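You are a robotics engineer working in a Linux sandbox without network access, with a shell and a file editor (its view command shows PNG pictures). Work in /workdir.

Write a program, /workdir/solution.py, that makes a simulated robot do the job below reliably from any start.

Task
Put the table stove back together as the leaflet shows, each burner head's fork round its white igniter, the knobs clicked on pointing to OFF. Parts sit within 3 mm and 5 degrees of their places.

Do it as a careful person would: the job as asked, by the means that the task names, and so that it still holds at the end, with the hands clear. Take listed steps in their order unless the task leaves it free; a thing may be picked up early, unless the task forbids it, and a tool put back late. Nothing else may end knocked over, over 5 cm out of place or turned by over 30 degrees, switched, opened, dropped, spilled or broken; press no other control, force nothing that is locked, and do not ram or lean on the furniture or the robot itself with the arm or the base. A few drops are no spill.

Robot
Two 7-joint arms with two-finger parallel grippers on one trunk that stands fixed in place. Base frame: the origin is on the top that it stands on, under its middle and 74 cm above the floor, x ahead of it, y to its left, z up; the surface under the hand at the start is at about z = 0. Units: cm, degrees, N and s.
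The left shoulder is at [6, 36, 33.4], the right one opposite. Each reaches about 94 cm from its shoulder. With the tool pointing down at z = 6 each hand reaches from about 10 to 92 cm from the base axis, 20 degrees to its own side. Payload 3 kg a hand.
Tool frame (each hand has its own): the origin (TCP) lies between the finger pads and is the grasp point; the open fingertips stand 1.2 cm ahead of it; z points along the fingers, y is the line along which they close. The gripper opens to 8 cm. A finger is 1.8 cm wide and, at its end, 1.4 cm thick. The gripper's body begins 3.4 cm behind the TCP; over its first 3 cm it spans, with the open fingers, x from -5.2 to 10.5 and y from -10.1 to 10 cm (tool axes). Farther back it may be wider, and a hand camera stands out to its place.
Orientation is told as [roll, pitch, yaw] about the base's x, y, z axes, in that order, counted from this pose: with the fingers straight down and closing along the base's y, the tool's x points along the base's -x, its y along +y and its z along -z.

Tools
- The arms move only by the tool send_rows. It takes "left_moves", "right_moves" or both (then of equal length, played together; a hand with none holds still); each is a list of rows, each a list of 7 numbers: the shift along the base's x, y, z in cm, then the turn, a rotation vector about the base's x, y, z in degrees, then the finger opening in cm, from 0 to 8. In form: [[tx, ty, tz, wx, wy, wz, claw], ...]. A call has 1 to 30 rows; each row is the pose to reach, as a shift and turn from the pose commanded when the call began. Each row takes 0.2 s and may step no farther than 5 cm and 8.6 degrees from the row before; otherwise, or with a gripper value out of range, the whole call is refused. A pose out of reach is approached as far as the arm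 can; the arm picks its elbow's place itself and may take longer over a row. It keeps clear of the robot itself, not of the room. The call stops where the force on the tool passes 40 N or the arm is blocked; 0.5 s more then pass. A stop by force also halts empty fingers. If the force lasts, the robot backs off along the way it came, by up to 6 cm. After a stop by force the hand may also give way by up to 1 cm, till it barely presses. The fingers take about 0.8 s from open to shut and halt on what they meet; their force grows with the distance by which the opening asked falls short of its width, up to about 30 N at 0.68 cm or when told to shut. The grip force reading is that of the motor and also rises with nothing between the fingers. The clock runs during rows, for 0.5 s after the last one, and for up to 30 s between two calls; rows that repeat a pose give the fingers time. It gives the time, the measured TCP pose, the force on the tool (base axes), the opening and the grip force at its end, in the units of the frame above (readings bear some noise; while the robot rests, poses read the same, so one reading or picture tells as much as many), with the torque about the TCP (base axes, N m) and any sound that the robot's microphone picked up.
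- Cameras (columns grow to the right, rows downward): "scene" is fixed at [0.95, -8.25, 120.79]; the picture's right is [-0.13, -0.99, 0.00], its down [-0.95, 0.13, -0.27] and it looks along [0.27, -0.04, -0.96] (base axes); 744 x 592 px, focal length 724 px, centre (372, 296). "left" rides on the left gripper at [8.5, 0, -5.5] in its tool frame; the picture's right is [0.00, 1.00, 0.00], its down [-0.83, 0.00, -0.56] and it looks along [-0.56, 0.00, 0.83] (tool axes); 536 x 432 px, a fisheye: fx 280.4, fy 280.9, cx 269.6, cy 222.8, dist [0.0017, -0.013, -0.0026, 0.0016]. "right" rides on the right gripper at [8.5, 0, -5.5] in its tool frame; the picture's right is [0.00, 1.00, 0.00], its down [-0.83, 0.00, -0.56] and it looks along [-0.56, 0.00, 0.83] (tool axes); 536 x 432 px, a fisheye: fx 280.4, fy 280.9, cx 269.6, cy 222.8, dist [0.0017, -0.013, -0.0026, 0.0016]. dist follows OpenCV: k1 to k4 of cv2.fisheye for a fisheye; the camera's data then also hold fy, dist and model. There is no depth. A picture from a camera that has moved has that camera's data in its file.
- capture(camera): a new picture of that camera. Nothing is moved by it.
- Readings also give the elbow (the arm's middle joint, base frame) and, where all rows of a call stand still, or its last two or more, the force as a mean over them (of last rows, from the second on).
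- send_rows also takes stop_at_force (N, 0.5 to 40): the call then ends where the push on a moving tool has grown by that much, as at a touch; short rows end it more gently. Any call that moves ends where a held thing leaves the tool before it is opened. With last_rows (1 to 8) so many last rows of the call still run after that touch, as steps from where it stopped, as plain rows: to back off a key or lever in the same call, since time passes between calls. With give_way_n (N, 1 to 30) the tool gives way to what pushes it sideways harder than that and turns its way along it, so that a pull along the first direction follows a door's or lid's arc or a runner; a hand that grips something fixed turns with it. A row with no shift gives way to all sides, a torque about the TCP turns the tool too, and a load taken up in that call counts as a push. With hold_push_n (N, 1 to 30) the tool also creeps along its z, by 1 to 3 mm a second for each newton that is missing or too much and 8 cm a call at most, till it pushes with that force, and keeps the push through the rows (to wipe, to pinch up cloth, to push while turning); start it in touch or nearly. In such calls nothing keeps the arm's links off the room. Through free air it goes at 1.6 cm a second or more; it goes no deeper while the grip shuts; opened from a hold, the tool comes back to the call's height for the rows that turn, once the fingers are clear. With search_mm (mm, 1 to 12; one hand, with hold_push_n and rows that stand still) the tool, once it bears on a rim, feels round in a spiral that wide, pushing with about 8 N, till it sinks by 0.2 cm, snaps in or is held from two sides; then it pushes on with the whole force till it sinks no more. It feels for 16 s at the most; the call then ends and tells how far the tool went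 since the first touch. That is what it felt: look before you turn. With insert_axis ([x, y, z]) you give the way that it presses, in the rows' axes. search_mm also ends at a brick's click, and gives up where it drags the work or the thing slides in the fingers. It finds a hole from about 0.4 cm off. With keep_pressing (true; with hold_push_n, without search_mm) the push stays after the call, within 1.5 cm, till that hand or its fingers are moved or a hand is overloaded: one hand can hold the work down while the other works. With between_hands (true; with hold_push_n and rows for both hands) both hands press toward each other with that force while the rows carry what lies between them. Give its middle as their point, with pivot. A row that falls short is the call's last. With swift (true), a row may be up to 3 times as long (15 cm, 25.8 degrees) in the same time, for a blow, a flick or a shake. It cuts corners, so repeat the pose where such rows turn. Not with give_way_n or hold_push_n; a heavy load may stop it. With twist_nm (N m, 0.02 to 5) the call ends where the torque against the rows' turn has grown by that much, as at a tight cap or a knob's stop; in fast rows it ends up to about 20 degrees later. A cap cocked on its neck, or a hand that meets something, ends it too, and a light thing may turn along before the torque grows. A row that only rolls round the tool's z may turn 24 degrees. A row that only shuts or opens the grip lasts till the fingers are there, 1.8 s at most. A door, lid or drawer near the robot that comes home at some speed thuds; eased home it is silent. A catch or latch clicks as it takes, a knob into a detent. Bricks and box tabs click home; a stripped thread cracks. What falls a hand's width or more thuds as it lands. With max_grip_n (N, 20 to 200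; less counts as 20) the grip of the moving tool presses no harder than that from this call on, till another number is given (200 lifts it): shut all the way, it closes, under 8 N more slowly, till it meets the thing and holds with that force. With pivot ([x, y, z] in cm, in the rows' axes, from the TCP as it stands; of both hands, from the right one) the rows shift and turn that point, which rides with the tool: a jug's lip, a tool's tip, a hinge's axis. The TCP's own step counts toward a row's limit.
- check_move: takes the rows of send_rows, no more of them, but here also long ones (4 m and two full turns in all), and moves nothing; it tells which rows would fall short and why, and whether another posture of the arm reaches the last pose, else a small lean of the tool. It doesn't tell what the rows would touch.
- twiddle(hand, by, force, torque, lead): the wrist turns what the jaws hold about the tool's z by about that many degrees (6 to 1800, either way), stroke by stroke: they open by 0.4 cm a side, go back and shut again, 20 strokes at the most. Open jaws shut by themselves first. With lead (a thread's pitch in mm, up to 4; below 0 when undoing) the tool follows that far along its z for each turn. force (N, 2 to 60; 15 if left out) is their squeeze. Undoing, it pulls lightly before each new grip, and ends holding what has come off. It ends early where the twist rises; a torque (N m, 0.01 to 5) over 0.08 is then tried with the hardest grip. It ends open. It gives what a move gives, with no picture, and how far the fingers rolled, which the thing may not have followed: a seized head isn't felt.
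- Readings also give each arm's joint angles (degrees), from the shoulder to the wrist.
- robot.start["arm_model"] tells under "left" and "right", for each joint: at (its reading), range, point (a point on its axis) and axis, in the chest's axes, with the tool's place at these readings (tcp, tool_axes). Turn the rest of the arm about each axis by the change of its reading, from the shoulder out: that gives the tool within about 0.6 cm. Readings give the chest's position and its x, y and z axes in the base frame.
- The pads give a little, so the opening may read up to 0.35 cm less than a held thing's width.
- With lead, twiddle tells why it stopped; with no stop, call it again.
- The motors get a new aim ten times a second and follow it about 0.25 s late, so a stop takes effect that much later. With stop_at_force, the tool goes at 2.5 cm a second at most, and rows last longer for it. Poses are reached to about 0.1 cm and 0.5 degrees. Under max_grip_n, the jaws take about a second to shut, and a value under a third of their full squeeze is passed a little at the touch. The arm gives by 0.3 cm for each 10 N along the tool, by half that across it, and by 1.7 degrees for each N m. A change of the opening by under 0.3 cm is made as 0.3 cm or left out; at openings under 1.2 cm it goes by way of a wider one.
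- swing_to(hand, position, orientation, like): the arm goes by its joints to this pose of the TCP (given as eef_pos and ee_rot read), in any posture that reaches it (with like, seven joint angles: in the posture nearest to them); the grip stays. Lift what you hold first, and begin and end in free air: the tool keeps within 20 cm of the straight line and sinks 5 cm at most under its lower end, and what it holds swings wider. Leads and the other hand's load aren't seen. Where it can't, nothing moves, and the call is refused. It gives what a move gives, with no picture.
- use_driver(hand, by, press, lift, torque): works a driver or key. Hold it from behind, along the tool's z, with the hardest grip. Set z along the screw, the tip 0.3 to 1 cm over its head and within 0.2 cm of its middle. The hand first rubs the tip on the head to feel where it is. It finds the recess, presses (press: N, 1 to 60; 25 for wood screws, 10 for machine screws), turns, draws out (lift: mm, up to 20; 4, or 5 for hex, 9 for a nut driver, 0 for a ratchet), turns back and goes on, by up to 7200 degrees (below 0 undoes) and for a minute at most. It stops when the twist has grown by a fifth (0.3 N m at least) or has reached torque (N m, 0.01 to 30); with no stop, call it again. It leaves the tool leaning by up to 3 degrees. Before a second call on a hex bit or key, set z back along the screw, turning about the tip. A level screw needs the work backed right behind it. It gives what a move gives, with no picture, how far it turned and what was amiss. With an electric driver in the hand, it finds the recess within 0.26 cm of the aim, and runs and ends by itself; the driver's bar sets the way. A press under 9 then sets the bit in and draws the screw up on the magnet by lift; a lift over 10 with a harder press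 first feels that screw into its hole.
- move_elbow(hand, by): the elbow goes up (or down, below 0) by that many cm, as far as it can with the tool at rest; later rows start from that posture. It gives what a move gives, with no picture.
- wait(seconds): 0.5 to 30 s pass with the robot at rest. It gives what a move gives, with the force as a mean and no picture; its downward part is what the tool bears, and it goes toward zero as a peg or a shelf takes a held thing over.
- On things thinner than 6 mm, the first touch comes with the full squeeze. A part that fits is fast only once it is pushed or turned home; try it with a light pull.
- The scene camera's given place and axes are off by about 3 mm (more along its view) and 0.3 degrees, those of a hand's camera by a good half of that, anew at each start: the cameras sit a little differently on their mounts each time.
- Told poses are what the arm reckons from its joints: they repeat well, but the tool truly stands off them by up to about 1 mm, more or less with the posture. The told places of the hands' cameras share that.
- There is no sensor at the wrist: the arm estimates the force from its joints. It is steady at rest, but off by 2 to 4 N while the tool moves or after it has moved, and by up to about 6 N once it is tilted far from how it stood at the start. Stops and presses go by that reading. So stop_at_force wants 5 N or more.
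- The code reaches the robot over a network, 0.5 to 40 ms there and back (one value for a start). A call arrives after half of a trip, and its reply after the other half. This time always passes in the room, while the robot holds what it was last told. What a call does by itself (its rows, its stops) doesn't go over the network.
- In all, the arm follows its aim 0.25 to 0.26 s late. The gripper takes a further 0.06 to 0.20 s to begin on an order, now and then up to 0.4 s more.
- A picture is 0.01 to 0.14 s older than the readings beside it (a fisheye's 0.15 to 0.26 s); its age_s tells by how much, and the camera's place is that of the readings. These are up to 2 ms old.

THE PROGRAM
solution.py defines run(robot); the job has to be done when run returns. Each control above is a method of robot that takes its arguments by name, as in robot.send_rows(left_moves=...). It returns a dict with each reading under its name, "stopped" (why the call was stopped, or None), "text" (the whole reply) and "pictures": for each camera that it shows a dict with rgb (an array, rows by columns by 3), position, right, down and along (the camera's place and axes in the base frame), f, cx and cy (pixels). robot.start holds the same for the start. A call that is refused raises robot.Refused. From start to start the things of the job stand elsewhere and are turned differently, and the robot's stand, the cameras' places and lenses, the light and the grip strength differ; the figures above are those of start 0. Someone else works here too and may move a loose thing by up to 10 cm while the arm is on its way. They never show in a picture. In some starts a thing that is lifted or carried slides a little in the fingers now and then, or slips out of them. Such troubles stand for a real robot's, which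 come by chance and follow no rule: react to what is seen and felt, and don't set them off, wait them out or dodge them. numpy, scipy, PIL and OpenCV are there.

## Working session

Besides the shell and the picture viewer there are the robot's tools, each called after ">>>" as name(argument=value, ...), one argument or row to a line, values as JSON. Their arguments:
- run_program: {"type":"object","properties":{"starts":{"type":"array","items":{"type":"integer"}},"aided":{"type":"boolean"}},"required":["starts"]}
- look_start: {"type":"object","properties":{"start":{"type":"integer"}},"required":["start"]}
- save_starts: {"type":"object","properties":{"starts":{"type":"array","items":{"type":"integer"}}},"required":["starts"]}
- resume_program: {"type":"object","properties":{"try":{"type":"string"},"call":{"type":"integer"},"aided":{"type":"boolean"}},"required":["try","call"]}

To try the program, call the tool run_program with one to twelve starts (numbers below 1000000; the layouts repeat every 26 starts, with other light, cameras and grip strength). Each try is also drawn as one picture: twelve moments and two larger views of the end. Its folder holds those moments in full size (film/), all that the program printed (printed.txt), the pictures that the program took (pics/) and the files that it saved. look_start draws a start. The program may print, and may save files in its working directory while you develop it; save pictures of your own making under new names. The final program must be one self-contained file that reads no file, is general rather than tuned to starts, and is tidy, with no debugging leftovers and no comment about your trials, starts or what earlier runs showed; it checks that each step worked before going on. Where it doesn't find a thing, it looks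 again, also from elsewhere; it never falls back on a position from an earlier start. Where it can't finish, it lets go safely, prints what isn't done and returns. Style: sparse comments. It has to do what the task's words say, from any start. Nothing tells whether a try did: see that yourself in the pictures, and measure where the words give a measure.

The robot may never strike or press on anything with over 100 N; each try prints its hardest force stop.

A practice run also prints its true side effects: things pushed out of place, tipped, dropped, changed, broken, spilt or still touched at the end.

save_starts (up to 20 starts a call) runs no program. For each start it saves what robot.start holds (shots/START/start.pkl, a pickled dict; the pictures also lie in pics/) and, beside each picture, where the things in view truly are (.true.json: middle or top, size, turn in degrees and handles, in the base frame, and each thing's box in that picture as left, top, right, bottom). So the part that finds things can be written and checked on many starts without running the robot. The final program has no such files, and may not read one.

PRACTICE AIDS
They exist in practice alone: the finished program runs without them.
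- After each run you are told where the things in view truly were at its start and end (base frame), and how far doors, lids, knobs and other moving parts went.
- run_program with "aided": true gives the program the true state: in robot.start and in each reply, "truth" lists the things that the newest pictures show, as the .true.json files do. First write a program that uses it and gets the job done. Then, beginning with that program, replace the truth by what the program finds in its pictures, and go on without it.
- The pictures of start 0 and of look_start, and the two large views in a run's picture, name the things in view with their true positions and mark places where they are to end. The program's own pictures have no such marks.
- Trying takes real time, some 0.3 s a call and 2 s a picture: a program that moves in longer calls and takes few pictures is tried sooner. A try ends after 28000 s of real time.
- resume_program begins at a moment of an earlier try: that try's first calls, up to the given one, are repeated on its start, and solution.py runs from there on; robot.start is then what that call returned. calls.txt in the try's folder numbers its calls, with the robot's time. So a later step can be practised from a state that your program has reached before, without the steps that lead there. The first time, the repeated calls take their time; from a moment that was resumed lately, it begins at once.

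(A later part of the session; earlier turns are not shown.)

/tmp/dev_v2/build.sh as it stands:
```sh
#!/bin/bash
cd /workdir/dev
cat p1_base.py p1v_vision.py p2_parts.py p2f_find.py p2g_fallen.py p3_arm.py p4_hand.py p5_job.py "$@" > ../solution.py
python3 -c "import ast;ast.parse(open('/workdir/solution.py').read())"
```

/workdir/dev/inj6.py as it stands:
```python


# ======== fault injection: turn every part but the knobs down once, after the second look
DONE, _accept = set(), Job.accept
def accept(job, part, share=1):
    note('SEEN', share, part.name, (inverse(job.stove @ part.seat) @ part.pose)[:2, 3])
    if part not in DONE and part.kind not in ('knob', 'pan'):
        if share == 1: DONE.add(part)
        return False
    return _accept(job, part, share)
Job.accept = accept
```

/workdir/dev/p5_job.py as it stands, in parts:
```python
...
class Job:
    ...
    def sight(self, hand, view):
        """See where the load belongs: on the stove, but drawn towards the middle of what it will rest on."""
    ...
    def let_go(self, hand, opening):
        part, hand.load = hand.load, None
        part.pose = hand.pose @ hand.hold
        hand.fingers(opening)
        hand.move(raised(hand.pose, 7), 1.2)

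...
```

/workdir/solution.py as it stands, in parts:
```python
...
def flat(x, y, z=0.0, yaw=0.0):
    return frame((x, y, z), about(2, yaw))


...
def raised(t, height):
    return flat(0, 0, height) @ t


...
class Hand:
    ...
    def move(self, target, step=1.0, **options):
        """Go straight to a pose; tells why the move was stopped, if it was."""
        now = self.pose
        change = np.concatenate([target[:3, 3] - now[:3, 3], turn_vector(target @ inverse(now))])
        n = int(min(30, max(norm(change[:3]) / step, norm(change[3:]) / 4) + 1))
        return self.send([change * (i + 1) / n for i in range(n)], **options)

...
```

```bash
cd /workdir/runs/044_start241; sed -n 132,200p trace.txt | cut -c1-260; ls; cat printed.txt | tail -30
```

```text
 509.1 >> Trying again: the small flame crown does not sit right.
 509.1 PLAN small flame crown [45.36 -6.88  7.6 ] right 225 [0.   0.   0.12] 0 cpu 1.2
 515.4   #80 match small flame crown 0.43 err [ 0.07 -0.07  0.  ] yaw 0.0 tilt 0.6/0 true [45.3, -6.8, 8.2]
 517.6   #81 locate 0.46 moved [-0.01 -0.01] 0.00
 525.6   #82 inspect small flame crown 0.71 err [-0.02 -0.1  -0.02] yaw 0.0 tilt 1.0/0 true [45.3, -6.8, 14.7] gap 4.09 n 1 col 1.00
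 528.1   #83 inspect small flame crown 0.67 err [-0.05 -0.06 -0.08] yaw 0.0 tilt 0.1/1 true [45.4, -6.8, 14.8] gap 4.09 n 1 col 1.00
 528.1   #83 sight_stove 0.92 moved [-0.01  0.  ] 0.03
 528.1   #83 sight 0.52 moved [-0.01  0.03] 0.10
 530.7   #84 inspect small flame crown 0.61 err [-0.01 -0.03 -0.01] yaw 0.0 tilt 0.2/1 true [45.4, -6.9, 11.0] gap 4.09 n 1 col 1.00
 535.3      send_rows right [45.51 -6.83  9.44] F [0.2, -1.4, 0.6] gap 4.09 | the force on the tool changed by as much as was asked; the commanded p | []
 535.3   home False [0.07 0.02 0.47]
 537.6   #85 inspect small flame crown 0.70 err [ 0.07  0.   -0.07] yaw 0.0 tilt 0.9/0 true [45.3, -6.9, 12.3] gap 4.09 n 1 col 1.00
 540.2   #86 inspect small flame crown 0.69 err [-0.03 -0.08 -0.02] yaw 0.0 tilt 0.3/1 true [45.4, -6.8, 14.7] gap 4.09 n 1 col 1.00
 540.2   #86 sight_stove 0.92 moved [0.   0.02] 0.01
 540.2   #86 sight 0.53 moved [0. 0.] -0.16
 542.8   #87 inspect small flame crown 0.61 err [-0.02 -0.06 -0.07] yaw 0.0 tilt 0.3/1 true [45.4, -6.8, 11.1] gap 4.09 n 1 col 1.00
 547.5      send_rows right [45.43 -6.85  9.39] F [-1.8, -1.0, -0.7] gap 4.08 | the force on the tool changed by as much as was asked; the commanded p | []
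 547.5   home False [-0.   -0.02  0.41]
 549.8   #88 inspect small flame crown 0.73 err [ 0.04 -0.04 -0.01] yaw 0.0 tilt 1.3/1 true [45.4, -6.8, 12.3] gap 4.08 n 1 col 1.00
 552.4   #89 inspect small flame crown 0.70 err [-0.04 -0.07  0.01] yaw 0.0 tilt 1.2/0 true [45.4, -6.8, 14.6] gap 4.08 n 1 col 1.00
 552.4   #89 sight_stove 0.93 moved [-0.01 -0.01] 0.01
 552.4   #89 sight 0.50 moved [-0.01  0.01] -0.16
 555.0   #90 inspect small flame crown 0.61 err [ 0.03 -0.08 -0.05] yaw 0.0 tilt 0.8/1 true [45.3, -6.8, 11.1] gap 4.08 n 1 col 1.00
 559.2      send_rows right [45.4  -6.84  9.45] F [-1.4, -2.4, -0.3] gap 4.08 | the force on the tool changed by as much as was asked; the commanded p | []
 559.2   home False [0.03 0.02 0.49]
 561.6   #91 inspect small flame crown 0.68 err [ 0.08 -0.07 -0.02] yaw 0.0 tilt 0.6/0 true [45.3, -6.8, 12.2] gap 4.08 n 1 col 1.00
 561.6 >> Trying again: the small flame crown does not go home.
 570.2      send_rows right [21.92  6.03  1.34] F [-2.1, -0.8, -0.7] gap 4.08 | the force on the tool changed by as much as was asked; the commanded p | []
 573.3 PLAN small flame crown [21.95  6.03  0.  ] right 240 [0.   0.   0.12] 0 cpu 2.2
 578.9   #92 match small flame crown 0.53 err [0.08 0.04 0.  ] yaw 0.0 tilt 0.0/0 true [21.9, 6.0, 0.6]
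 581.4   #93 locate 0.48 moved [-0.02 -0.02] 0.00
 589.9   #94 inspect small flame crown 0.63 err [-0.01 -0.03 -0.02] yaw 0.0 tilt 1.3/1 true [21.9, 6.0, 14.2] gap 4.12 n 1 col 1.00
 593.1   #95 inspect small flame crown 0.71 err [ 0.03 -0.03 -0.01] yaw 0.0 tilt 0.3/1 true [45.4, -6.8, 14.7] gap 4.12 n 1 col 1.00
 593.1   #95 sight_stove 0.90 moved [ 0.04 -0.03] -0.01
 593.1   #95 sight 0.64 moved [ 0.02 -0.01] -0.03
 595.7   #96 inspect small flame crown 0.59 err [-0.04 -0.03  0.02] yaw 0.0 tilt 0.6/1 true [45.4, -6.9, 11.0] gap 4.12 n 1 col 1.00
 600.1      send_rows right [45.54 -6.84  9.33] F [-1.5, -1.7, 0.1] gap 4.12 | the force on the tool changed by as much as was asked; the commanded p | []
 600.1   home False [0.04 0.07 0.49]
 602.4   #97 inspect small flame crown 0.68 err [-0.    0.01 -0.01] yaw 0.0 tilt 1.2/0 true [45.3, -7.0, 12.2] gap 4.12 n 1 col 1.00
 605.0   #98 inspect small flame crown 0.70 err [-0.04 -0.06 -0.02] yaw 0.0 tilt 0.1/1 true [45.4, -6.8, 14.7] gap 4.12 n 1 col 1.00
 605.0   #98 sight_stove 0.86 moved [-0.02  0.01] 0.00
 605.0   #98 sight 0.62 moved [-0.01  0.01] -0.01
 607.5   #99 inspect small flame crown 0.59 err [ 0.01 -0.02 -0.07] yaw 0.0 tilt 0.4/1 true [45.4, -6.9, 11.1] gap 4.12 n 1 col 1.00
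 612.0      send_rows right [45.49 -6.83  9.34] F [-1.4, -1.5, -0.5] gap 4.12 | the force on the tool changed by as much as was asked; the commanded p | []
 612.0   home False [0.01 0.06 0.49]
 614.3   #100 inspect small flame crown 0.69 err [ 0.01 -0.06 -0.02] yaw 0.0 tilt 1.0/0 true [45.3, -6.9, 12.2] gap 4.12 n 1 col 1.00
 616.9   #101 inspect small flame crown 0.70 err [-0.05  0.02 -0.03] yaw 0.0 tilt 0.3/1 true [45.4, -6.9, 14.7] gap 4.12 n 1 col 1.00
 616.9   #101 sight_stove 0.87 moved [-0.01  0.02] 0.03
 616.9   #101 sight 0.61 moved [ 0.02 -0.  ] 0.10
 619.5   #102 inspect small flame crown 0.57 err [-0.02 -0.03 -0.02] yaw 0.0 tilt 0.6/1 true [45.4, -6.8, 11.1] gap 4.12 n 1 col 1.00
 623.7      send_rows right [45.54 -6.88  9.33] F [-0.5, -0.1, -0.2] gap 4.12 | the force on the tool changed by as much as was asked; the commanded p | []
 623.7   home False [ 0.06 -0.    0.49]
 626.1   #103 inspect small flame crown 0.69 err [ 0.01 -0.09  0.01] yaw 0.0 tilt 0.3/0 true [45.4, -6.8, 12.2] gap 4.12 n 1 col 1.00
 626.1 >> Trying again: the small flame crown does not go home.
 634.6      send_rows right [22.1   6.16  1.22] F [-0.9, -0.3, -0.3] gap 4.12 | the force on the tool changed by as much as was asked; the commanded p | []
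 635.5      send_rows right [22.03  5.99  1.25] F [-1.3, 0.8, -0.2] gap 5.64 | the force on the tool passed its limit at 40 N (the readings are from  | []
 637.3 PLAN small flame crown [22.05  6.12  0.  ] right 180 [0.   0.   0.12] 0 cpu 2.1
 643.6   #104 match small flame crown 0.46 err [ 0.07 -0.04  0.  ] yaw 0.0 tilt 0.0/0 true [22.0, 6.1, 0.6]
 646.1   #105 locate 0.62 moved [-0.03 -0.03] -0.00
 654.4   #106 inspect small flame crown 0.75 err [0.03 0.02 0.01] yaw 0.0 tilt 0.6/0 true [22.0, 6.1, 14.1] gap 4.08 n 1 col 1.00
 657.5   #107 inspect small flame crown 0.74 err [ 0.   -0.01 -0.07] yaw 0.0 tilt 0.6/0 true [45.4, -6.8, 14.7] gap 4.08 n 1 col 1.00
 657.5   #107 sight_stove 0.90 moved [-0.01 -0.02] -0.01
 657.5   #107 sight 0.64 moved [-0.01 -0.06] 0.39
 660.1   #108 inspect small flame crown 0.70 err [ 0.04  0.06 -0.02] yaw 0.0 tilt 0.1/1 true [45.3, -7.0, 11.1] gap 4.08 n 1 col 1.00
 665.4      send_rows right [45.45 -6.98  8.87] F [-0.3, -0.1, -1.1] gap 4.08 | the force on the tool changed by as much as was asked; the commanded p | []
 665.4   home True [ 0.04 -0.   -0.05]
 669.5   #109 sight_stove 0.86 moved [ 0.02 -0.  ] -0.01
 669.5   #109 verify small flame crown 0.70 err [ 0.01 -0.05  0.03] yaw 0.0 tilt 0.4/0 true [45.4, -7.0, 8.2] gap 4.98 n 1 col 1.00
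 669.5 SEEN 0.75 small flame crown [ 0.04 -0.16]
calls.txt
film
film.png
log.pkl
pics
printed.txt
solution.py
trace.txt
215 large burner head does not sit right. | 273 small burner head is no longer where it was. | refused | 425 large flame crown does not sit right. | 509 small flame crown does not sit right. | 561 small flame crown does not go home. | 723 large burner cap does not sit right. | 810 small burner cap does not sit right. | 897 large pan support does not sit right. | 982 small pan support does not sit right. | 1090 coffee pot ring does not sit right. | 1206 The stove is together.
```

```bash
cd /workdir/dev; cat p4_hand.py
```

```text
class Hand:
    """One arm with its gripper and camera. hold is the pose of the load in the tool's frame."""

    def __init__(self, job, name):
        self.job, self.robot, self.name = job, job.robot, name
        self.arm = Arm(job.robot.start, name)
        self.claw, self.load, self.grip, self.hold, self.evidence = min(8.0, self.gap), None, None, None, 0
        self.mount = inverse(self.pose) @ camera_pose(job.robot.start["pictures"][name])

    def reading(self, what):
        return np.array(self.job.reply[self.name + "_" + what], float)

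    @property
    def pose(self):
        turn = Rotation.from_euler("xyz", self.reading("ee_rot"), degrees=True)
        return frame(self.reading("eef_pos"), turn.as_matrix()) @ DOWN

    @property
    def q(self):
        return self.reading("joint angles") * self.arm.sign

    @property
    def gap(self):
        return float(self.reading("finger_gap"))

    @property
    def parked(self):
        return np.abs(self.q - PARKED).max() < 6

    def call(self, control, **arguments):
        try:
            self.job.reply = getattr(self.robot, control)(**arguments)
        except self.robot.Refused as reason:
            raise Refusal(f"the {self.name} arm refused a move: {reason}")
        stopped = self.job.reply["stopped"]
        if self.load and ("left the tool" in (stopped or "") or self.gap < self.grip.width / 2 - 0.2):
            part, self.load = self.load, None
            part.lose(self.pose @ self.hold)
            raise Trouble(f"the {part.name} slipped out of the fingers")
        return stopped

    def swing(self, q, halvings=4):
        """Go to a posture by the joints. A swing that is refused is halved, a short one is made by rows."""
        tool = self.arm.tool(q)
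        turn = Rotation.from_matrix((tool @ DOWN)[:3, :3]).as_euler("xyz", degrees=True)
        try:
            stopped = self.call("swing_to", hand=self.name, position=tool[:3, 3].tolist(), orientation=turn.tolist(),
                                like=(q * self.arm.sign).tolist())
        except Refusal:
            if np.abs(q - self.q).max() > 25 and halvings:
                for stop in ((self.q + q) / 2, q):
                    self.swing(stop, halvings - 1)
                return
            stopped = self.move(tool, 2)
        if stopped or norm((self.pose - tool)[:3, 3]) > 1.5:
            raise Trouble(f"the {self.name} arm was stopped on its way")

    def move(self, target, step=1.0, **options):
        """Go straight to a pose; tells why the move was stopped, if it was."""
        now = self.pose
        change = np.concatenate([target[:3, 3] - now[:3, 3], turn_vector(target @ inverse(now))])
        n = int(min(30, max(norm(change[:3]) / step, norm(change[3:]) / 4) + 1))
        return self.send([change * (i + 1) / n for i in range(n)], **options)

    def send(self, steps, **options):
        rows = [[*map(float, step), self.claw] for step in steps]
        return self.call("send_rows", **{self.name + "_moves": rows}, **options)

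    def fingers(self, opening):
        self.claw = float(opening)
        self.send(np.zeros((3, 6)))

    def look(self):
        self.call("wait", seconds=0.5)
        return View(self.robot.capture(camera=self.name)["pictures"][self.name], self)
```

```bash
cd /workdir/dev; cat p5_job.py
```

```text
# ---------------------------------------------------------------- the job

CRUISE, BASE_RADIUS, ROOM_WIDTH = 13.5, 11.2, 143
HOVERS = [(0, CRUISE), (7, CRUISE), (3, 8), (0, 0)]
LEANS = [(0,), (12, -12), (22, -24), (-36, 6, -6), (-46, 33, -3, 3)]
LOOKOUTS = [(56, -6), (56, -38), (30, -38), (28, -4), (30, 36), (56, 36)]
ELSEWHERE = [(0, 0), (-7, 7), (6, -3)]
RESTS_ON = {"crown": "head", "cap": "crown", "ring": "support"}
SEARCH_FORCE = {"head": 8, "knob": 14}


class Job:
    def __init__(self, robot):
        self.robot, self.reply = robot, robot.start
        self.hands = [Hand(self, "right"), Hand(self, "left")]
        self.parts = stove_parts()
        self.stove, self.leaflet, self.walls, self.astray = None, None, (-52, 66), False

    # ---- moving about

    def other(self, hand):
        return self.hands[hand is self.hands[0]]

    def space(self, hand, skip=(), opening=None):
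        """The room as it is now or, given an opening, as it will be for that hand with the other one parked."""
        other, fingers = self.other(hand), finger_balls(opening or hand.gap)
        load = hand.load.balls(hand.hold) if hand.load and not opening else np.zeros((0, 4))
        posts = [p.post() for p in self.parts if p.pose is not None and p is not hand.load and p not in skip]
        if self.stove is not None:
            posts += [(*apply(self.stove, pin.middle)[:2], pin.outer, pin.top) for pin in JETS + IGNITERS
                      if not any(norm(p.seat[:2, 3] - pin.middle[:2]) < 4 for p in skip)]
        others = np.vstack([other.arm.balls(PARKED if opening else other.q, finger_balls(8)), other.arm.foot])
        return Space(hand.arm, others, self.walls, self.stove, self.leaflet, posts, fingers, load)

    def travel(self, hand, q, skip=()):
        if np.abs(q - hand.q).max() < 0.3:
            return
        space = self.space(hand, skip)
        stops = space.route(hand.q, q, 12 if hand.load else 30)
        if stops is None and not hand.load:
            there, back = space.route(hand.q, PARKED, 30), space.route(PARKED, q, 30)
            stops = there and back and there + back
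        if stops is None:
            raise Trouble(f"there is no free way for the {hand.name} arm")
        for stop in stops:
            hand.swing(stop)

    def park(self, hand):
        if not hand.parked:
            self.travel(hand, PARKED)

    def look_from(self, hand, pose):
        self.park(self.other(hand))
        if hand.claw < 8:
            hand.fingers(8)
        run, _ = self.space(hand).reach([pose], hand.q)
        if run is not None:
            self.travel(hand, run[0])
        return hand.look()

    # ---- looking

    def screens(self, *but):
        things = [(BODY, self.stove), (SHEET, self.leaflet @ SHEET_LEAN)]
        return things + self.fittings(*but)

    def fittings(self, *but):
        return [(p.shape, p.pose) for p in self.parts if p.fitted and p not in but]

    def overview(self, dx, dy):
        return [self.look_from(self.hands[y > 0], hand_pose(x + dx, y + dy, 34, 0, -20)) for x, y in LOOKOUTS]

    def look_round(self, place, height):
        """Pictures of a place from up to three sides."""
        sides = []
        for aside, hand in product((0, 7), self.hands):
            near = place + aside * unit(self.stove[:2, 3] - (14, 0) - place)
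            poses = [flat(*near, height + aside / 2, yaw) @ hand_pose(-2, 0, 0) for yaw in range(0, 360, 30)]
            poses = [pose for pose in poses if self.space(hand, (), 8).reach([pose])[1] < 12]
            sides.append((min(len(poses), 8) - aside / 2 + 0.5 * (not hand.parked), hand, poses))
        _, hand, poses = max(sides, key=lambda option: option[0])
        return [self.look_from(hand, pose) for pose in poses[::-(-len(poses) // 3) or 1]]

    def explore(self):
        """Find the stove, the room round it and the parts, and align both cameras on the stove."""
        for hand in self.hands:
            self.park(hand)
        for shift in ELSEWHERE:
            views = self.overview(*shift)
            stove, score = find_stove(views[::3], flat(40, -5), (16, 26, 20))
            if score > 0.45:
                break
        else:
            raise Trouble("the stove is not to be seen")
        self.stove, self.leaflet = stove, find_leaflet(views, stove)
        for hand in self.hands[::-1]:
            side = hand.arm.side
            for rise in (0, 3):
                close = [self.look_from(hand, self.stove @ hand_pose(x, side * y, z + rise, side * yaw))
                         for x, y, z, yaw in ((-3, 0, 24, 0), (2, 4, 17, -90), (2, -4, 17, 90))]
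                stove, score = align_camera(hand, close, self.stove)
                if score > 0.5:
                    self.stove = stove
                    break
            else:
                raise Trouble(f"the {hand.name} camera does not show the stove clearly")
        self.take_stock(views)
        places = [p.pose[1, 3] - p.radius - 1 for p in self.parts if p.pose is not None]
        wall = find_wall(views[1:3], min(places + [-48]))
        self.walls = wall, max(self.walls[1], wall + ROOM_WIDTH)

    def take_stock(self, views):
        loose = [p for p in self.parts if not p.fitted]
        found = find_parts(views, loose, self.screens())
        for part in loose:
            part.pose = found[part][0] if part in found else None

    def survey(self, shift):
        """Look over the table anew, for the stove and the loose parts."""
        views = self.overview(*shift)
        stove, score = find_stove(views[::3], self.stove, (11, 11, 16))
        if score > 0.45 and apart(stove, self.stove) > 0.6:
            self.shift_stove(stove)
        self.astray = False
        self.take_stock(views)
        return views

    def known(self, but):
        return [(BODY, self.stove)] + [(p.shape, p.pose) for p in self.parts if p.pose is not None and p is not but]

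    def examine(self, part, rims):
        """See from close by whether a part lies with its rim about in one of these poses, and which way up."""
        best, things = 0.38, self.known(part)
        for rim in rims:
            views = [view.wipe(things) for view in self.look_round(rim[:2, 3], rim[2, 3] + part.radius + 6.5)]
            screens = things[:1] + [thing for thing in things[1:] if apart(thing[1], rim) < 8]
            pose, score = unravel(views, part, rim, self.stove, screens) if views else (None, 0)
            if score > best:
                part.pose, best = pose, score
            if best > 0.44:
                return

    def rummage(self, part, views, near, far):
        """Look for a part that may lie any way."""
        if views:
            views = [view.wipe(self.known(part)) for view in views]
            self.examine(part, rim_poses(views, part, near, far, self.stove, self.leaflet))

    def seek(self, part):
        """Look for a part where it fell, then all over the table; tells whether it is found."""
        if part.fell is not None and apart(part.fell, self.stove @ part.seat) < 4:
            self.look_at_seat(part, self.look_round(part.fell[:2, 3], 19), part.fell, 0.42)
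        if part.fell is not None and part.pose is None:
            self.rummage(part, self.look_round(part.fell[:2, 3], 22), part.fell[:2, 3], 9)
        for shift in ELSEWHERE:
            if part.pose is not None:
                break
            views = self.survey(shift)
            if part.pose is None:
                self.rummage(part, views, (self.stove if part.fell is None else part.fell)[:2, 3], 20)
            elif part.fell is not None:
                self.examine(part, [part.pose @ part.middle])
        return part.pose is not None

    def shift_stove(self, pose):
        for part in self.parts:
            if part.fitted:
                part.pose = pose @ inverse(self.stove) @ part.pose
        self.stove = pose

    def locate(self, hand, part, close):
        """Look at a part that is about to be taken; tells whether it lies as it was thought to."""
        view, before, screens = hand.look(), part.pose, self.screens(part)
        if not close and Trace(view, part.shape, before, screens).share < 0.4:
            return True
        if tilt_of(before) > 2:
            pose, score = settle([view], part, before, (0.15, 0.15, 0.1, 2, 2, 2), screens)
        elif close:
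            start = search(view, part.shape, before, 0.4, screens)
            pose, score = refine([view], part.shape, before, (0.1, 0.1, 0, 0, 0, 1.5), screens, start)
        else:
            pose, score = match(view, part, before, 1.8, screens)
        if score < 0.3 * part.clarity:
            part.pose = None
            raise Trouble(f"the {part.name} is no longer where it was")
        part.pose = pose
        return apart(pose, before) < 1 and abs(wrap(yaw_of(pose) - yaw_of(before))) < 12

    def inspect(self, hand, view):
        """See how the load sits in the fingers."""
        part = hand.load
        pose, score = settle([view], part, view.tool, (0.35, 0.08, 0.3, 4, 12, 4), tail=hand.hold)
        if score < 0.42 * part.clarity:
            raise Trouble(f"the {part.name} does not show in the fingers")
        hold = inverse(view.tool) @ pose
        if part.kind == "knob" and hand.gap < 1.5:  # the pads keep the fin in line
            hold = hold @ flat(0, 0, 0, -wrap(np.degrees(np.arctan2(*hold[1, :2])), 180))
        if part.kind == "pan":  # while it stays put, each look counts as much as the igniter hole shows
            weight = max(0.05, Trace(view, part.shape, pose, only=part.key).scores(pose)) ** 4
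            hand.evidence = weight + hand.evidence * (norm((hold - hand.hold)[:3, 3]) < 0.12)
            hold = hold @ flat(0, 0, 0, (1 - weight / hand.evidence) * yaw_of(inverse(hold) @ hand.hold))
        hand.hold = hold

    def sight_stove(self, views, screens):
        start = search(views[0], STOVE, self.stove, 0.6, screens)
        pose, score = refine(views, STOVE, self.stove, (0.12, 0.12, 0, 0, 0, 0.12), screens, start)
        if score < 0.3:
            self.astray = True
            raise Trouble("the stove is not where it was")
        self.shift_stove(pose)

    def sight(self, hand, view):
        """See where the load belongs: on the stove, but drawn towards the middle of what it will rest on."""
        part, held = hand.load, [(hand.load.shape, view.tool @ hand.hold)]
        self.sight_stove([view], self.fittings() + held)
        seat = self.stove @ part.seat
        for base in self.stack(part.seat):
            if base.kind == RESTS_ON.get(part.kind):
                screens = self.fittings(base) + held
                pose, score = refine([view], base.shape, base.pose, (0.08, 0.08, 0, 0, 0, 1), screens)
                base.pose = pose if score > 0.4 else base.pose
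                seat[:2, 3] += 0.5 * (base.pose - seat)[:2, 3]
        return seat

    def look_at_seat(self, part, views, near, least):
        """See how a part lies that may be on its seat, turned about as near is."""
        if views:
            self.sight_stove(views, self.fittings(part) + [(part.shape, near)])
            seat = self.stove @ part.seat
            seat = seat @ flat(0, 0, 0, yaw_of(near) - yaw_of(seat) - self.twist(part, near))
            part.pose, score = settle(views, part, seat, (0.2, 0.2, 0.15, 4, 4, 3), self.fittings(part))
            if score * colour_suits(views[0], part, part.pose) < least * part.clarity:
                part.lose(near)

    def verify(self, hand, part):
        """See whether a part that has been let go sits in its place; in doubt, look from more sides."""
        near = part.pose
        for again in (False, True):
            self.look_at_seat(part, self.look_round(near[:2, 3], 19) if again else [hand.look()], near, 0.33)
            if part.pose is not None and self.accept(part, 1 if again else 0.75):
                return
        raise Trouble(f"the {part.name} does not sit right")

    def accept(self, part, share=1):
        """Count a part as fitted if it sits in its place, within a share of the play allowed."""
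        seat, pose = self.stove @ part.seat, part.pose
        if (apart(pose, seat) < 0.23 * share and abs(self.twist(part, pose)) < 4 * share
                and -0.4 < pose[2, 3] - seat[2, 3] < 0.2 and tilt_of(pose) < 4):
            part.pose, part.fitted = flat(*pose[:2, 3], seat[2, 3], yaw_of(pose)), True
        return part.fitted

    def twist(self, part, pose):
        return wrap(yaw_of(pose) - yaw_of(self.stove @ part.seat), part.period) if part.period else 0

    # ---- planning

    def stack(self, place):
        """The fitted parts at a place on the stove."""
        return [p for p in self.parts if p.fitted and apart(p.seat, place) < 3]

    def around(self, part, within=-0.3):
        """The part and what lies on it, under it or within some distance of it; what is near and tall comes first."""
        x, y, radius, _ = part.post()
        posts = {p: p.post() for p in self.parts if p.pose is not None}
        gaps = {p: np.hypot(post[0] - x, post[1] - y) - post[2] - radius for p, post in posts.items()}
        return sorted((p for p in gaps if gaps[p] < within), key=lambda p: gaps[p] - posts[p][3])

    def gets_at(self, part, grip, lean, around):
        """Whether the open gripper can come straight down on a part."""
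        points = apply(part.pose @ grip.tool(lean), gripper_points(grip.opening))
        things = [(p.shape, p.pose) for p in around] + [(STOVE + SPINDLES, self.stove)]
        return points[:, 2].min() > -0.05 and not blocked(points, points + 9 * UP, things, 0.02).any()

    def way_out(self, part):
        """The shift that takes a part far enough from an arm's base to be lifted."""
        x, y, radius, _ = part.post()
        offset = min(((x, y) - hand.arm.shoulder[:2] for hand in self.hands), key=norm)
        return flat(*unit(offset) * max(0, BASE_RADIUS + radius - norm(offset)))

    def pick_poses(self, part, tool, ahead=0, height=CRUISE):
        down = part.pose @ tool
        above = part.post()[3] + 0.7 + TIP - down[2, 3]
        hover = flat(ahead, 0, max(height - part.pose[2, 3], 6.5)) @ self.way_out(part) @ down
        return [hover, raised(down, max(above, 1.5)), down]

    def pick_run(self, hand, part, grip, lean):
        """The postures that bring the fingers down to a part, and their cost."""
        around = self.around(part)
        if not self.gets_at(part, grip, lean, around):
            return None, np.inf
        space = self.space(hand, around, grip.opening)
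        for i, hover in enumerate(HOVERS if part.pose[0, 3] < 28 else HOVERS[:1]):
            run, cost = space.reach(self.pick_poses(part, grip.tool(lean), *hover), hand.q)
            if run is not None:
                break
        return run, cost + 2 * i

    def place_poses(self, part, seat, tool):
        down = seat @ tool
        aside = unit((seat - down)[:2, 3]) * (part.radius + 1.5) * (part.kind == "pan")
        return [flat(*aside, 6.5) @ down, raised(down, 2.8), down]

    def place_run(self, hand, part, grip, tool, near=None):
        """The best turn of the part about its seat, the postures that bring it there, and their cost."""
        space = self.space(hand, [part] + self.stack(part.seat), grip.opening)
        if part.period:
            yaws = np.arange(0, 360, part.period)
        else:
            yaws = np.arange(0, 360, 90 if part.kind == "ring" else 30) - yaw_of(tool @ DOWN)
        options = [(yaw, *space.reach(self.place_poses(part, self.stove @ part.seat @ flat(0, 0, 0, yaw), tool), near))
                   for yaw in yaws]
        return min(options, key=lambda option: option[2])

    def plan(self, part, failed):
        """The hand, grip and lean that suit both where the part lies and where it belongs, or None."""
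        best, least, grips = None, np.inf, part.grips + part.righting_grips()
        for level, leans in enumerate(LEANS):
            for hand, lean in product(self.hands, leans):
                placing = {}
                for grip in grips:
                    down = part.pose @ grip.tool(lean)
                    cost = grip.drawback + 1.5 * level + 0.5 * hand.parked
                    tried = [pose for by, pose in failed if by is hand and apart(pose, down) < 5]
                    cost += len(tried) + 5 ** sum(norm(turn_vector(inverse(pose) @ down)) < 25 for pose in tried) - 1
                    if cost < least and grip.drawback >= DETOUR:
                        cost += self.release(hand, part, grip.tool(lean))[0] / 4
                    if cost < least:
                        cost += self.pick_run(hand, part, grip, lean)[1]
                    if cost < least and grip.drawback < DETOUR:
                        key = grip.site, grip.angle % (part.period or 1)
                        if key not in placing:
                            placing[key] = self.place_run(hand, part, grip, grip.tool(lean))[2]
                        cost += min(placing[key], DETOUR)
                    if cost < least:
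                        best, least = (hand, grip, lean), cost
            if least < 7 + level:
                break
        return best

    def release(self, hand, part, tool):
        """The cost of the best pose to let a part go in, and that pose: upright, or tipped so that it falls upright."""
        balls, options = hand.arm.links[6], [(np.inf, np.eye(4))]
        for tip in range(-75, 76, 5):
            pose = nudge(np.append((0, 0, 0), tip * tool[:3, 1]))
            rest, clear = -part.bottom(pose), 0.6 - (apply(pose @ tool, balls[:, :3])[:, 2] - balls[:, 3]).min()
            if tilt_of(pose @ tool @ DOWN) < 89:
                options.append(((tip / 20) ** 4 + 10 * max(0, clear - rest), raised(pose, max(rest, clear))))
        return min(options, key=lambda option: option[0])

    def free_spots(self, part):
        """Places on the table with room for a part and the gripper, the best first."""
        spots = grid((20, 2), (44, 2)) + (38, 0)
        x, y, _ = apply(inverse(self.stove), np.pad(spots, ((0, 0), (0, 1)))).T
        posts = np.array([p.post() for p in self.parts if p.pose is not None and p is not part]
                         + [(0, 0, 10, 0)] + [(*hand.arm.shoulder[:2], 14, 0) for hand in self.hands])
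        room = np.minimum((norm(spots[:, None] - posts[:, :2]) - posts[:, 2]).min(1), spots[:, 1] - self.walls[0] - 5)
        room = np.minimum(room, outside(-x - STOVE_X, abs(y) - STOVE_Y - 3) - 1) - part.radius
        way = 0.08 * norm(spots - self.stove[:2, 3]) + 0.04 * norm(spots - part.pose[:2, 3])
        order = np.argsort(way - room.clip(max=8))
        return spots[order[room[order] > 0.5]]

    # ---- handling

    def pick(self, part, hand, grip, lean):
        """Take a part up; gives False if it lies otherwise than was planned for."""
        tool, skip = grip.tool(lean), self.around(part)
        self.park(self.other(hand))
        hand.fingers(grip.opening)
        for close in (False, True):
            run, _ = self.pick_run(hand, part, grip, lean)
            if run is None:
                return False
            if not close or np.abs(run[0] - hand.q).max() > 8:
                self.travel(hand, run[0])
            if close:
                self.travel(hand, run[1], skip)
            if not self.locate(hand, part, close):
                return False
        _, above, down = self.pick_poses(part, tool)
        hand.move(above)
        touched = hand.move(down, 0.3, stop_at_force=8)
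        if norm((hand.pose - down)[:3, 3]) > 0.3:
            raise Trouble(f"the fingers did not get down to the {part.name}")
        if touched:
            hand.move(raised(hand.pose, 0.08))
        hand.fingers(0)
        if abs(hand.gap + 0.15 - grip.width) > 0.45:
            hand.fingers(grip.opening)
            raise Trouble(f"the fingers missed the {part.name}")
        hand.load, hand.grip, hand.hold, hand.evidence = part, grip, inverse(hand.pose) @ part.pose, 0
        if hand.move(self.way_out(part) @ raised(hand.pose, 3), 0.5):
            raise Trouble(f"the {part.name} did not come up")
        self.travel(hand, run[0], skip)
        self.inspect(hand, hand.look())
        if tilt_of(hand.pose @ hand.hold) > tilt_of(part.pose) + 20:
            raise Trouble(f"the {part.name} hangs askew")
        return True

    def let_go(self, hand, opening):
        part, hand.load = hand.load, None
        part.pose = hand.pose @ hand.hold
        hand.fingers(opening)
        hand.move(raised(hand.pose, 7), 1.2)

    def lower(self, hand, down):
        """Lower the load till it touches; if it catches, nudge it, then feel for its pin. Tells whether it is home."""
        def short():
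            return hand.pose[2, 3] - down[2, 3]

        kind, heard = hand.load.kind, ""
        hand.move(raised(down, 2.2))
        for force in (6, 9) if kind in SEARCH_FORCE else (6,):
            if short() > 0.4:
                hand.move(raised(down, -0.5), 0.15, stop_at_force=force)
                heard += self.reply["text"]
        if kind in SEARCH_FORCE and short() > 0.4:
            hand.send(np.zeros((3, 6)), hold_push_n=SEARCH_FORCE[kind], search_mm=3, insert_axis=[0, 0, -1])
            heard += self.reply["text"]
        if kind != "knob":
            return short() < 0.3
        for force in (20, 30):
            if "snap" not in heard and short() < 0.5:
                hand.move(raised(hand.pose, -1.6), 0.1, stop_at_force=force)
                heard += self.reply["text"]
        return "snap" in heard

    def place(self, hand, part):
        for _ in range(3):
            yaw, run, _ = self.place_run(hand, part, hand.grip, inverse(hand.hold), hand.q)
            if run is None or hand.grip.drawback >= DETOUR:
                raise Trouble(f"the {part.name} has to be taken another way")
            self.travel(hand, run[0])
            view = hand.look()
            self.inspect(hand, view)
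            seat, hold = self.sight(hand, view) @ flat(0, 0, 0, yaw), hand.hold
            hand.move(raised(seat, 2.8) @ inverse(hold), 1.5)
            self.inspect(hand, hand.look())
            down = seat @ inverse(hand.hold)
            if self.lower(hand, down):
                self.let_go(hand, max(1.6, hand.grip.width + 0.8))
                return self.verify(hand, part)
            hand.move(raised(down, 4))
            self.inspect(hand, hand.look())
        raise Trouble(f"the {part.name} does not go home")

    def set_down(self, hand, spots):
        """Put the load on one of the spots or, if none is in reach, straight down."""
        part, space = hand.load, self.space(hand, [hand.load], hand.grip.opening)
        pose = self.release(hand, part, inverse(hand.hold))[1]
        for limit, spot in product((8, 20), spots):
            downs = [flat(*spot, 0, yaw) @ pose @ inverse(hand.hold) for yaw in range(0, 360, 30)]
            runs = [space.reach([raised(down, CRUISE), raised(down, 4), down], hand.q) for down in downs]
            (run, cost), down = min(zip(runs, downs), key=lambda option: option[0][1])
            if cost < limit:
                self.travel(hand, run[0])
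                self.travel(hand, run[1])
                break
        else:
            down = raised(hand.pose, -part.bottom(hand.pose @ hand.hold))
        hand.move(raised(down, -0.3), 0.3, stop_at_force=6)
        self.let_go(hand, hand.grip.opening)
        pose = part.pose
        part.lose(pose)
        if tilt_of(pose) < 12 and part.bottom(pose) < 1:
            part.pose = flat(*pose[:2, 3], 0, yaw_of(pose))

    def make_room(self, part):
        """Carry off the loose part that is most in a part's way."""
        blocker = next((p for p in self.around(part, 6) if p is not part and not p.fitted), None)
        choice = blocker and self.plan(blocker, [])
        if choice and self.pick(blocker, *choice):
            self.set_down(choice[0], self.free_spots(blocker)[:120:4])

    def recover(self):
        """Get both hands empty and clear of the things."""
        for hand in self.hands:
            for spots in (slice(0, 120, 4), slice(30, 200, 6), slice(0)):
                try:
                    if hand.pose[2, 3] < CRUISE + 1:
                        hand.move(raised(hand.pose, CRUISE + 1.5 - hand.pose[2, 3]))
                    if hand.load:
                        self.set_down(hand, self.free_spots(hand.load)[spots])
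                    break
                except Trouble as trouble:
                    print(f"Trying again: {trouble}.")

    def fit(self, part):
        failed = []
        for attempt in range(12):
            try:
                if self.astray:
                    self.survey(ELSEWHERE[0])
                if part.pose is None:
                    if not self.seek(part):
                        break
                    if part.kind != "knob" and self.accept(part):
                        return
                choice = self.plan(part, failed)
                if choice is None or attempt == 7:
                    self.make_room(part)
                    part.lose(part.pose)
                    raise Trouble(f"the {part.name} was hard to get at")
                hand, grip, lean = choice
                failed.append((hand, part.pose @ grip.tool(lean)))
                if self.pick(part, hand, grip, lean):
                    return self.place(hand, part)
                failed.pop()
            except Trouble as trouble:
                print(f"Trying again: {trouble}.")
                self.recover()
        else:
            raise Trouble(f"the {part.name} could not be fitted")
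        raise Trouble(f"the {part.name} is not to be seen")

    def assemble(self):
        try:
            self.explore()
            for part in self.parts:
                self.fit(part)
        except Trouble as trouble:
            print(f"Stopping: {trouble}.")
        for hand in self.hands:
            try:
                self.park(hand)
            except Trouble as trouble:
                print(f"Not parked: {trouble}.")
        left = [part.name for part in self.parts if not part.fitted]
        print("Not done: " + ", ".join(left) + "." if left else "The stove is together.")


def run(robot):
    Job(robot).assemble()
```

```bash
cd /workdir/dev && cp p5_job.py /tmp/p5_job_v4.py && python3 - <<'EOF'
s = open('p5_job.py').read()
def rep(a, b):
    global s
    assert s.count(a) == 1, a
    s = s.replace(a, b)
rep('''    def sight(self, hand, view):
        """See where the load belongs: on the stove, but drawn towards the middle of what it will rest on."""''',
'''    def sight(self, hand, view, share):
        """See where the load belongs: on the stove, but a share of the way to the middle of what it will rest on."""''')
rep("seat[:2, 3] += 0.5 * (base.pose - seat)[:2, 3]", "seat[:2, 3] += share * (base.pose - seat)[:2, 3]")
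rep('''        for _ in range(3):
            yaw, run, _ = self.place_run''', '''        for share in (0.5, 1, 1):
            yaw, run, _ = self.place_run''')
rep("self.sight(hand, view) @ flat(0, 0, 0, yaw)", "self.sight(hand, view, share) @ flat(0, 0, 0, yaw)")
rep('''        hand.move(raised(down, -0.3), 0.3, stop_at_force=6)
        self.let_go(hand, hand.grip.opening)''', '''        if hand.move(raised(down, -0.3), 0.3, stop_at_force=6):
            hand.move(raised(hand.pose, 0.1))
        self.let_go(hand, hand.grip.opening)''')
open('p5_job.py', 'w').write(s)
EOF
./build.sh; diff /tmp/solution_v4.py /workdir/solution.py; cp /workdir/solution.py /tmp/solution_v5.py; grep -n "sight\b" dbg.py inj6.py; awk 'length > 120' /workdir/solution.py | wc -l; python3 -m pyflakes /workdir/solution.py 2>&1 | head
```

```text
1312,1313c1312,1313
<     def sight(self, hand, view):
<         """See where the load belongs: on the stove, but drawn towards the middle of what it will rest on."""
---
>     def sight(self, hand, view, share):
>         """See where the load belongs: on the stove, but a share of the way to the middle of what it will rest on."""
1322c1322
<                 seat[:2, 3] += 0.5 * (base.pose - seat)[:2, 3]
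---
>                 seat[:2, 3] += share * (base.pose - seat)[:2, 3]
1528c1528
<         for _ in range(3):
---
>         for share in (0.5, 1, 1):
1535c1535
<             seat, hold = self.sight(hand, view) @ flat(0, 0, 0, yaw), hand.hold
---
>             seat, hold = self.sight(hand, view, share) @ flat(0, 0, 0, yaw), hand.hold
1560c1560,1561
<         hand.move(raised(down, -0.3), 0.3, stop_at_force=6)
---
>         if hand.move(raised(down, -0.3), 0.3, stop_at_force=6):
>             hand.move(raised(hand.pose, 0.1))
dbg.py:51:    if caller() in ('locate', 'sight', 'sight_stove'): d = inverse(pose) @ r[0]; note('  #%d' % views[0].index, caller(), '%.2f' % r[1], 'moved', d[:2, 3], '%.2f' % yaw_of(d))
0
python3.13: No module named pyflakes
```

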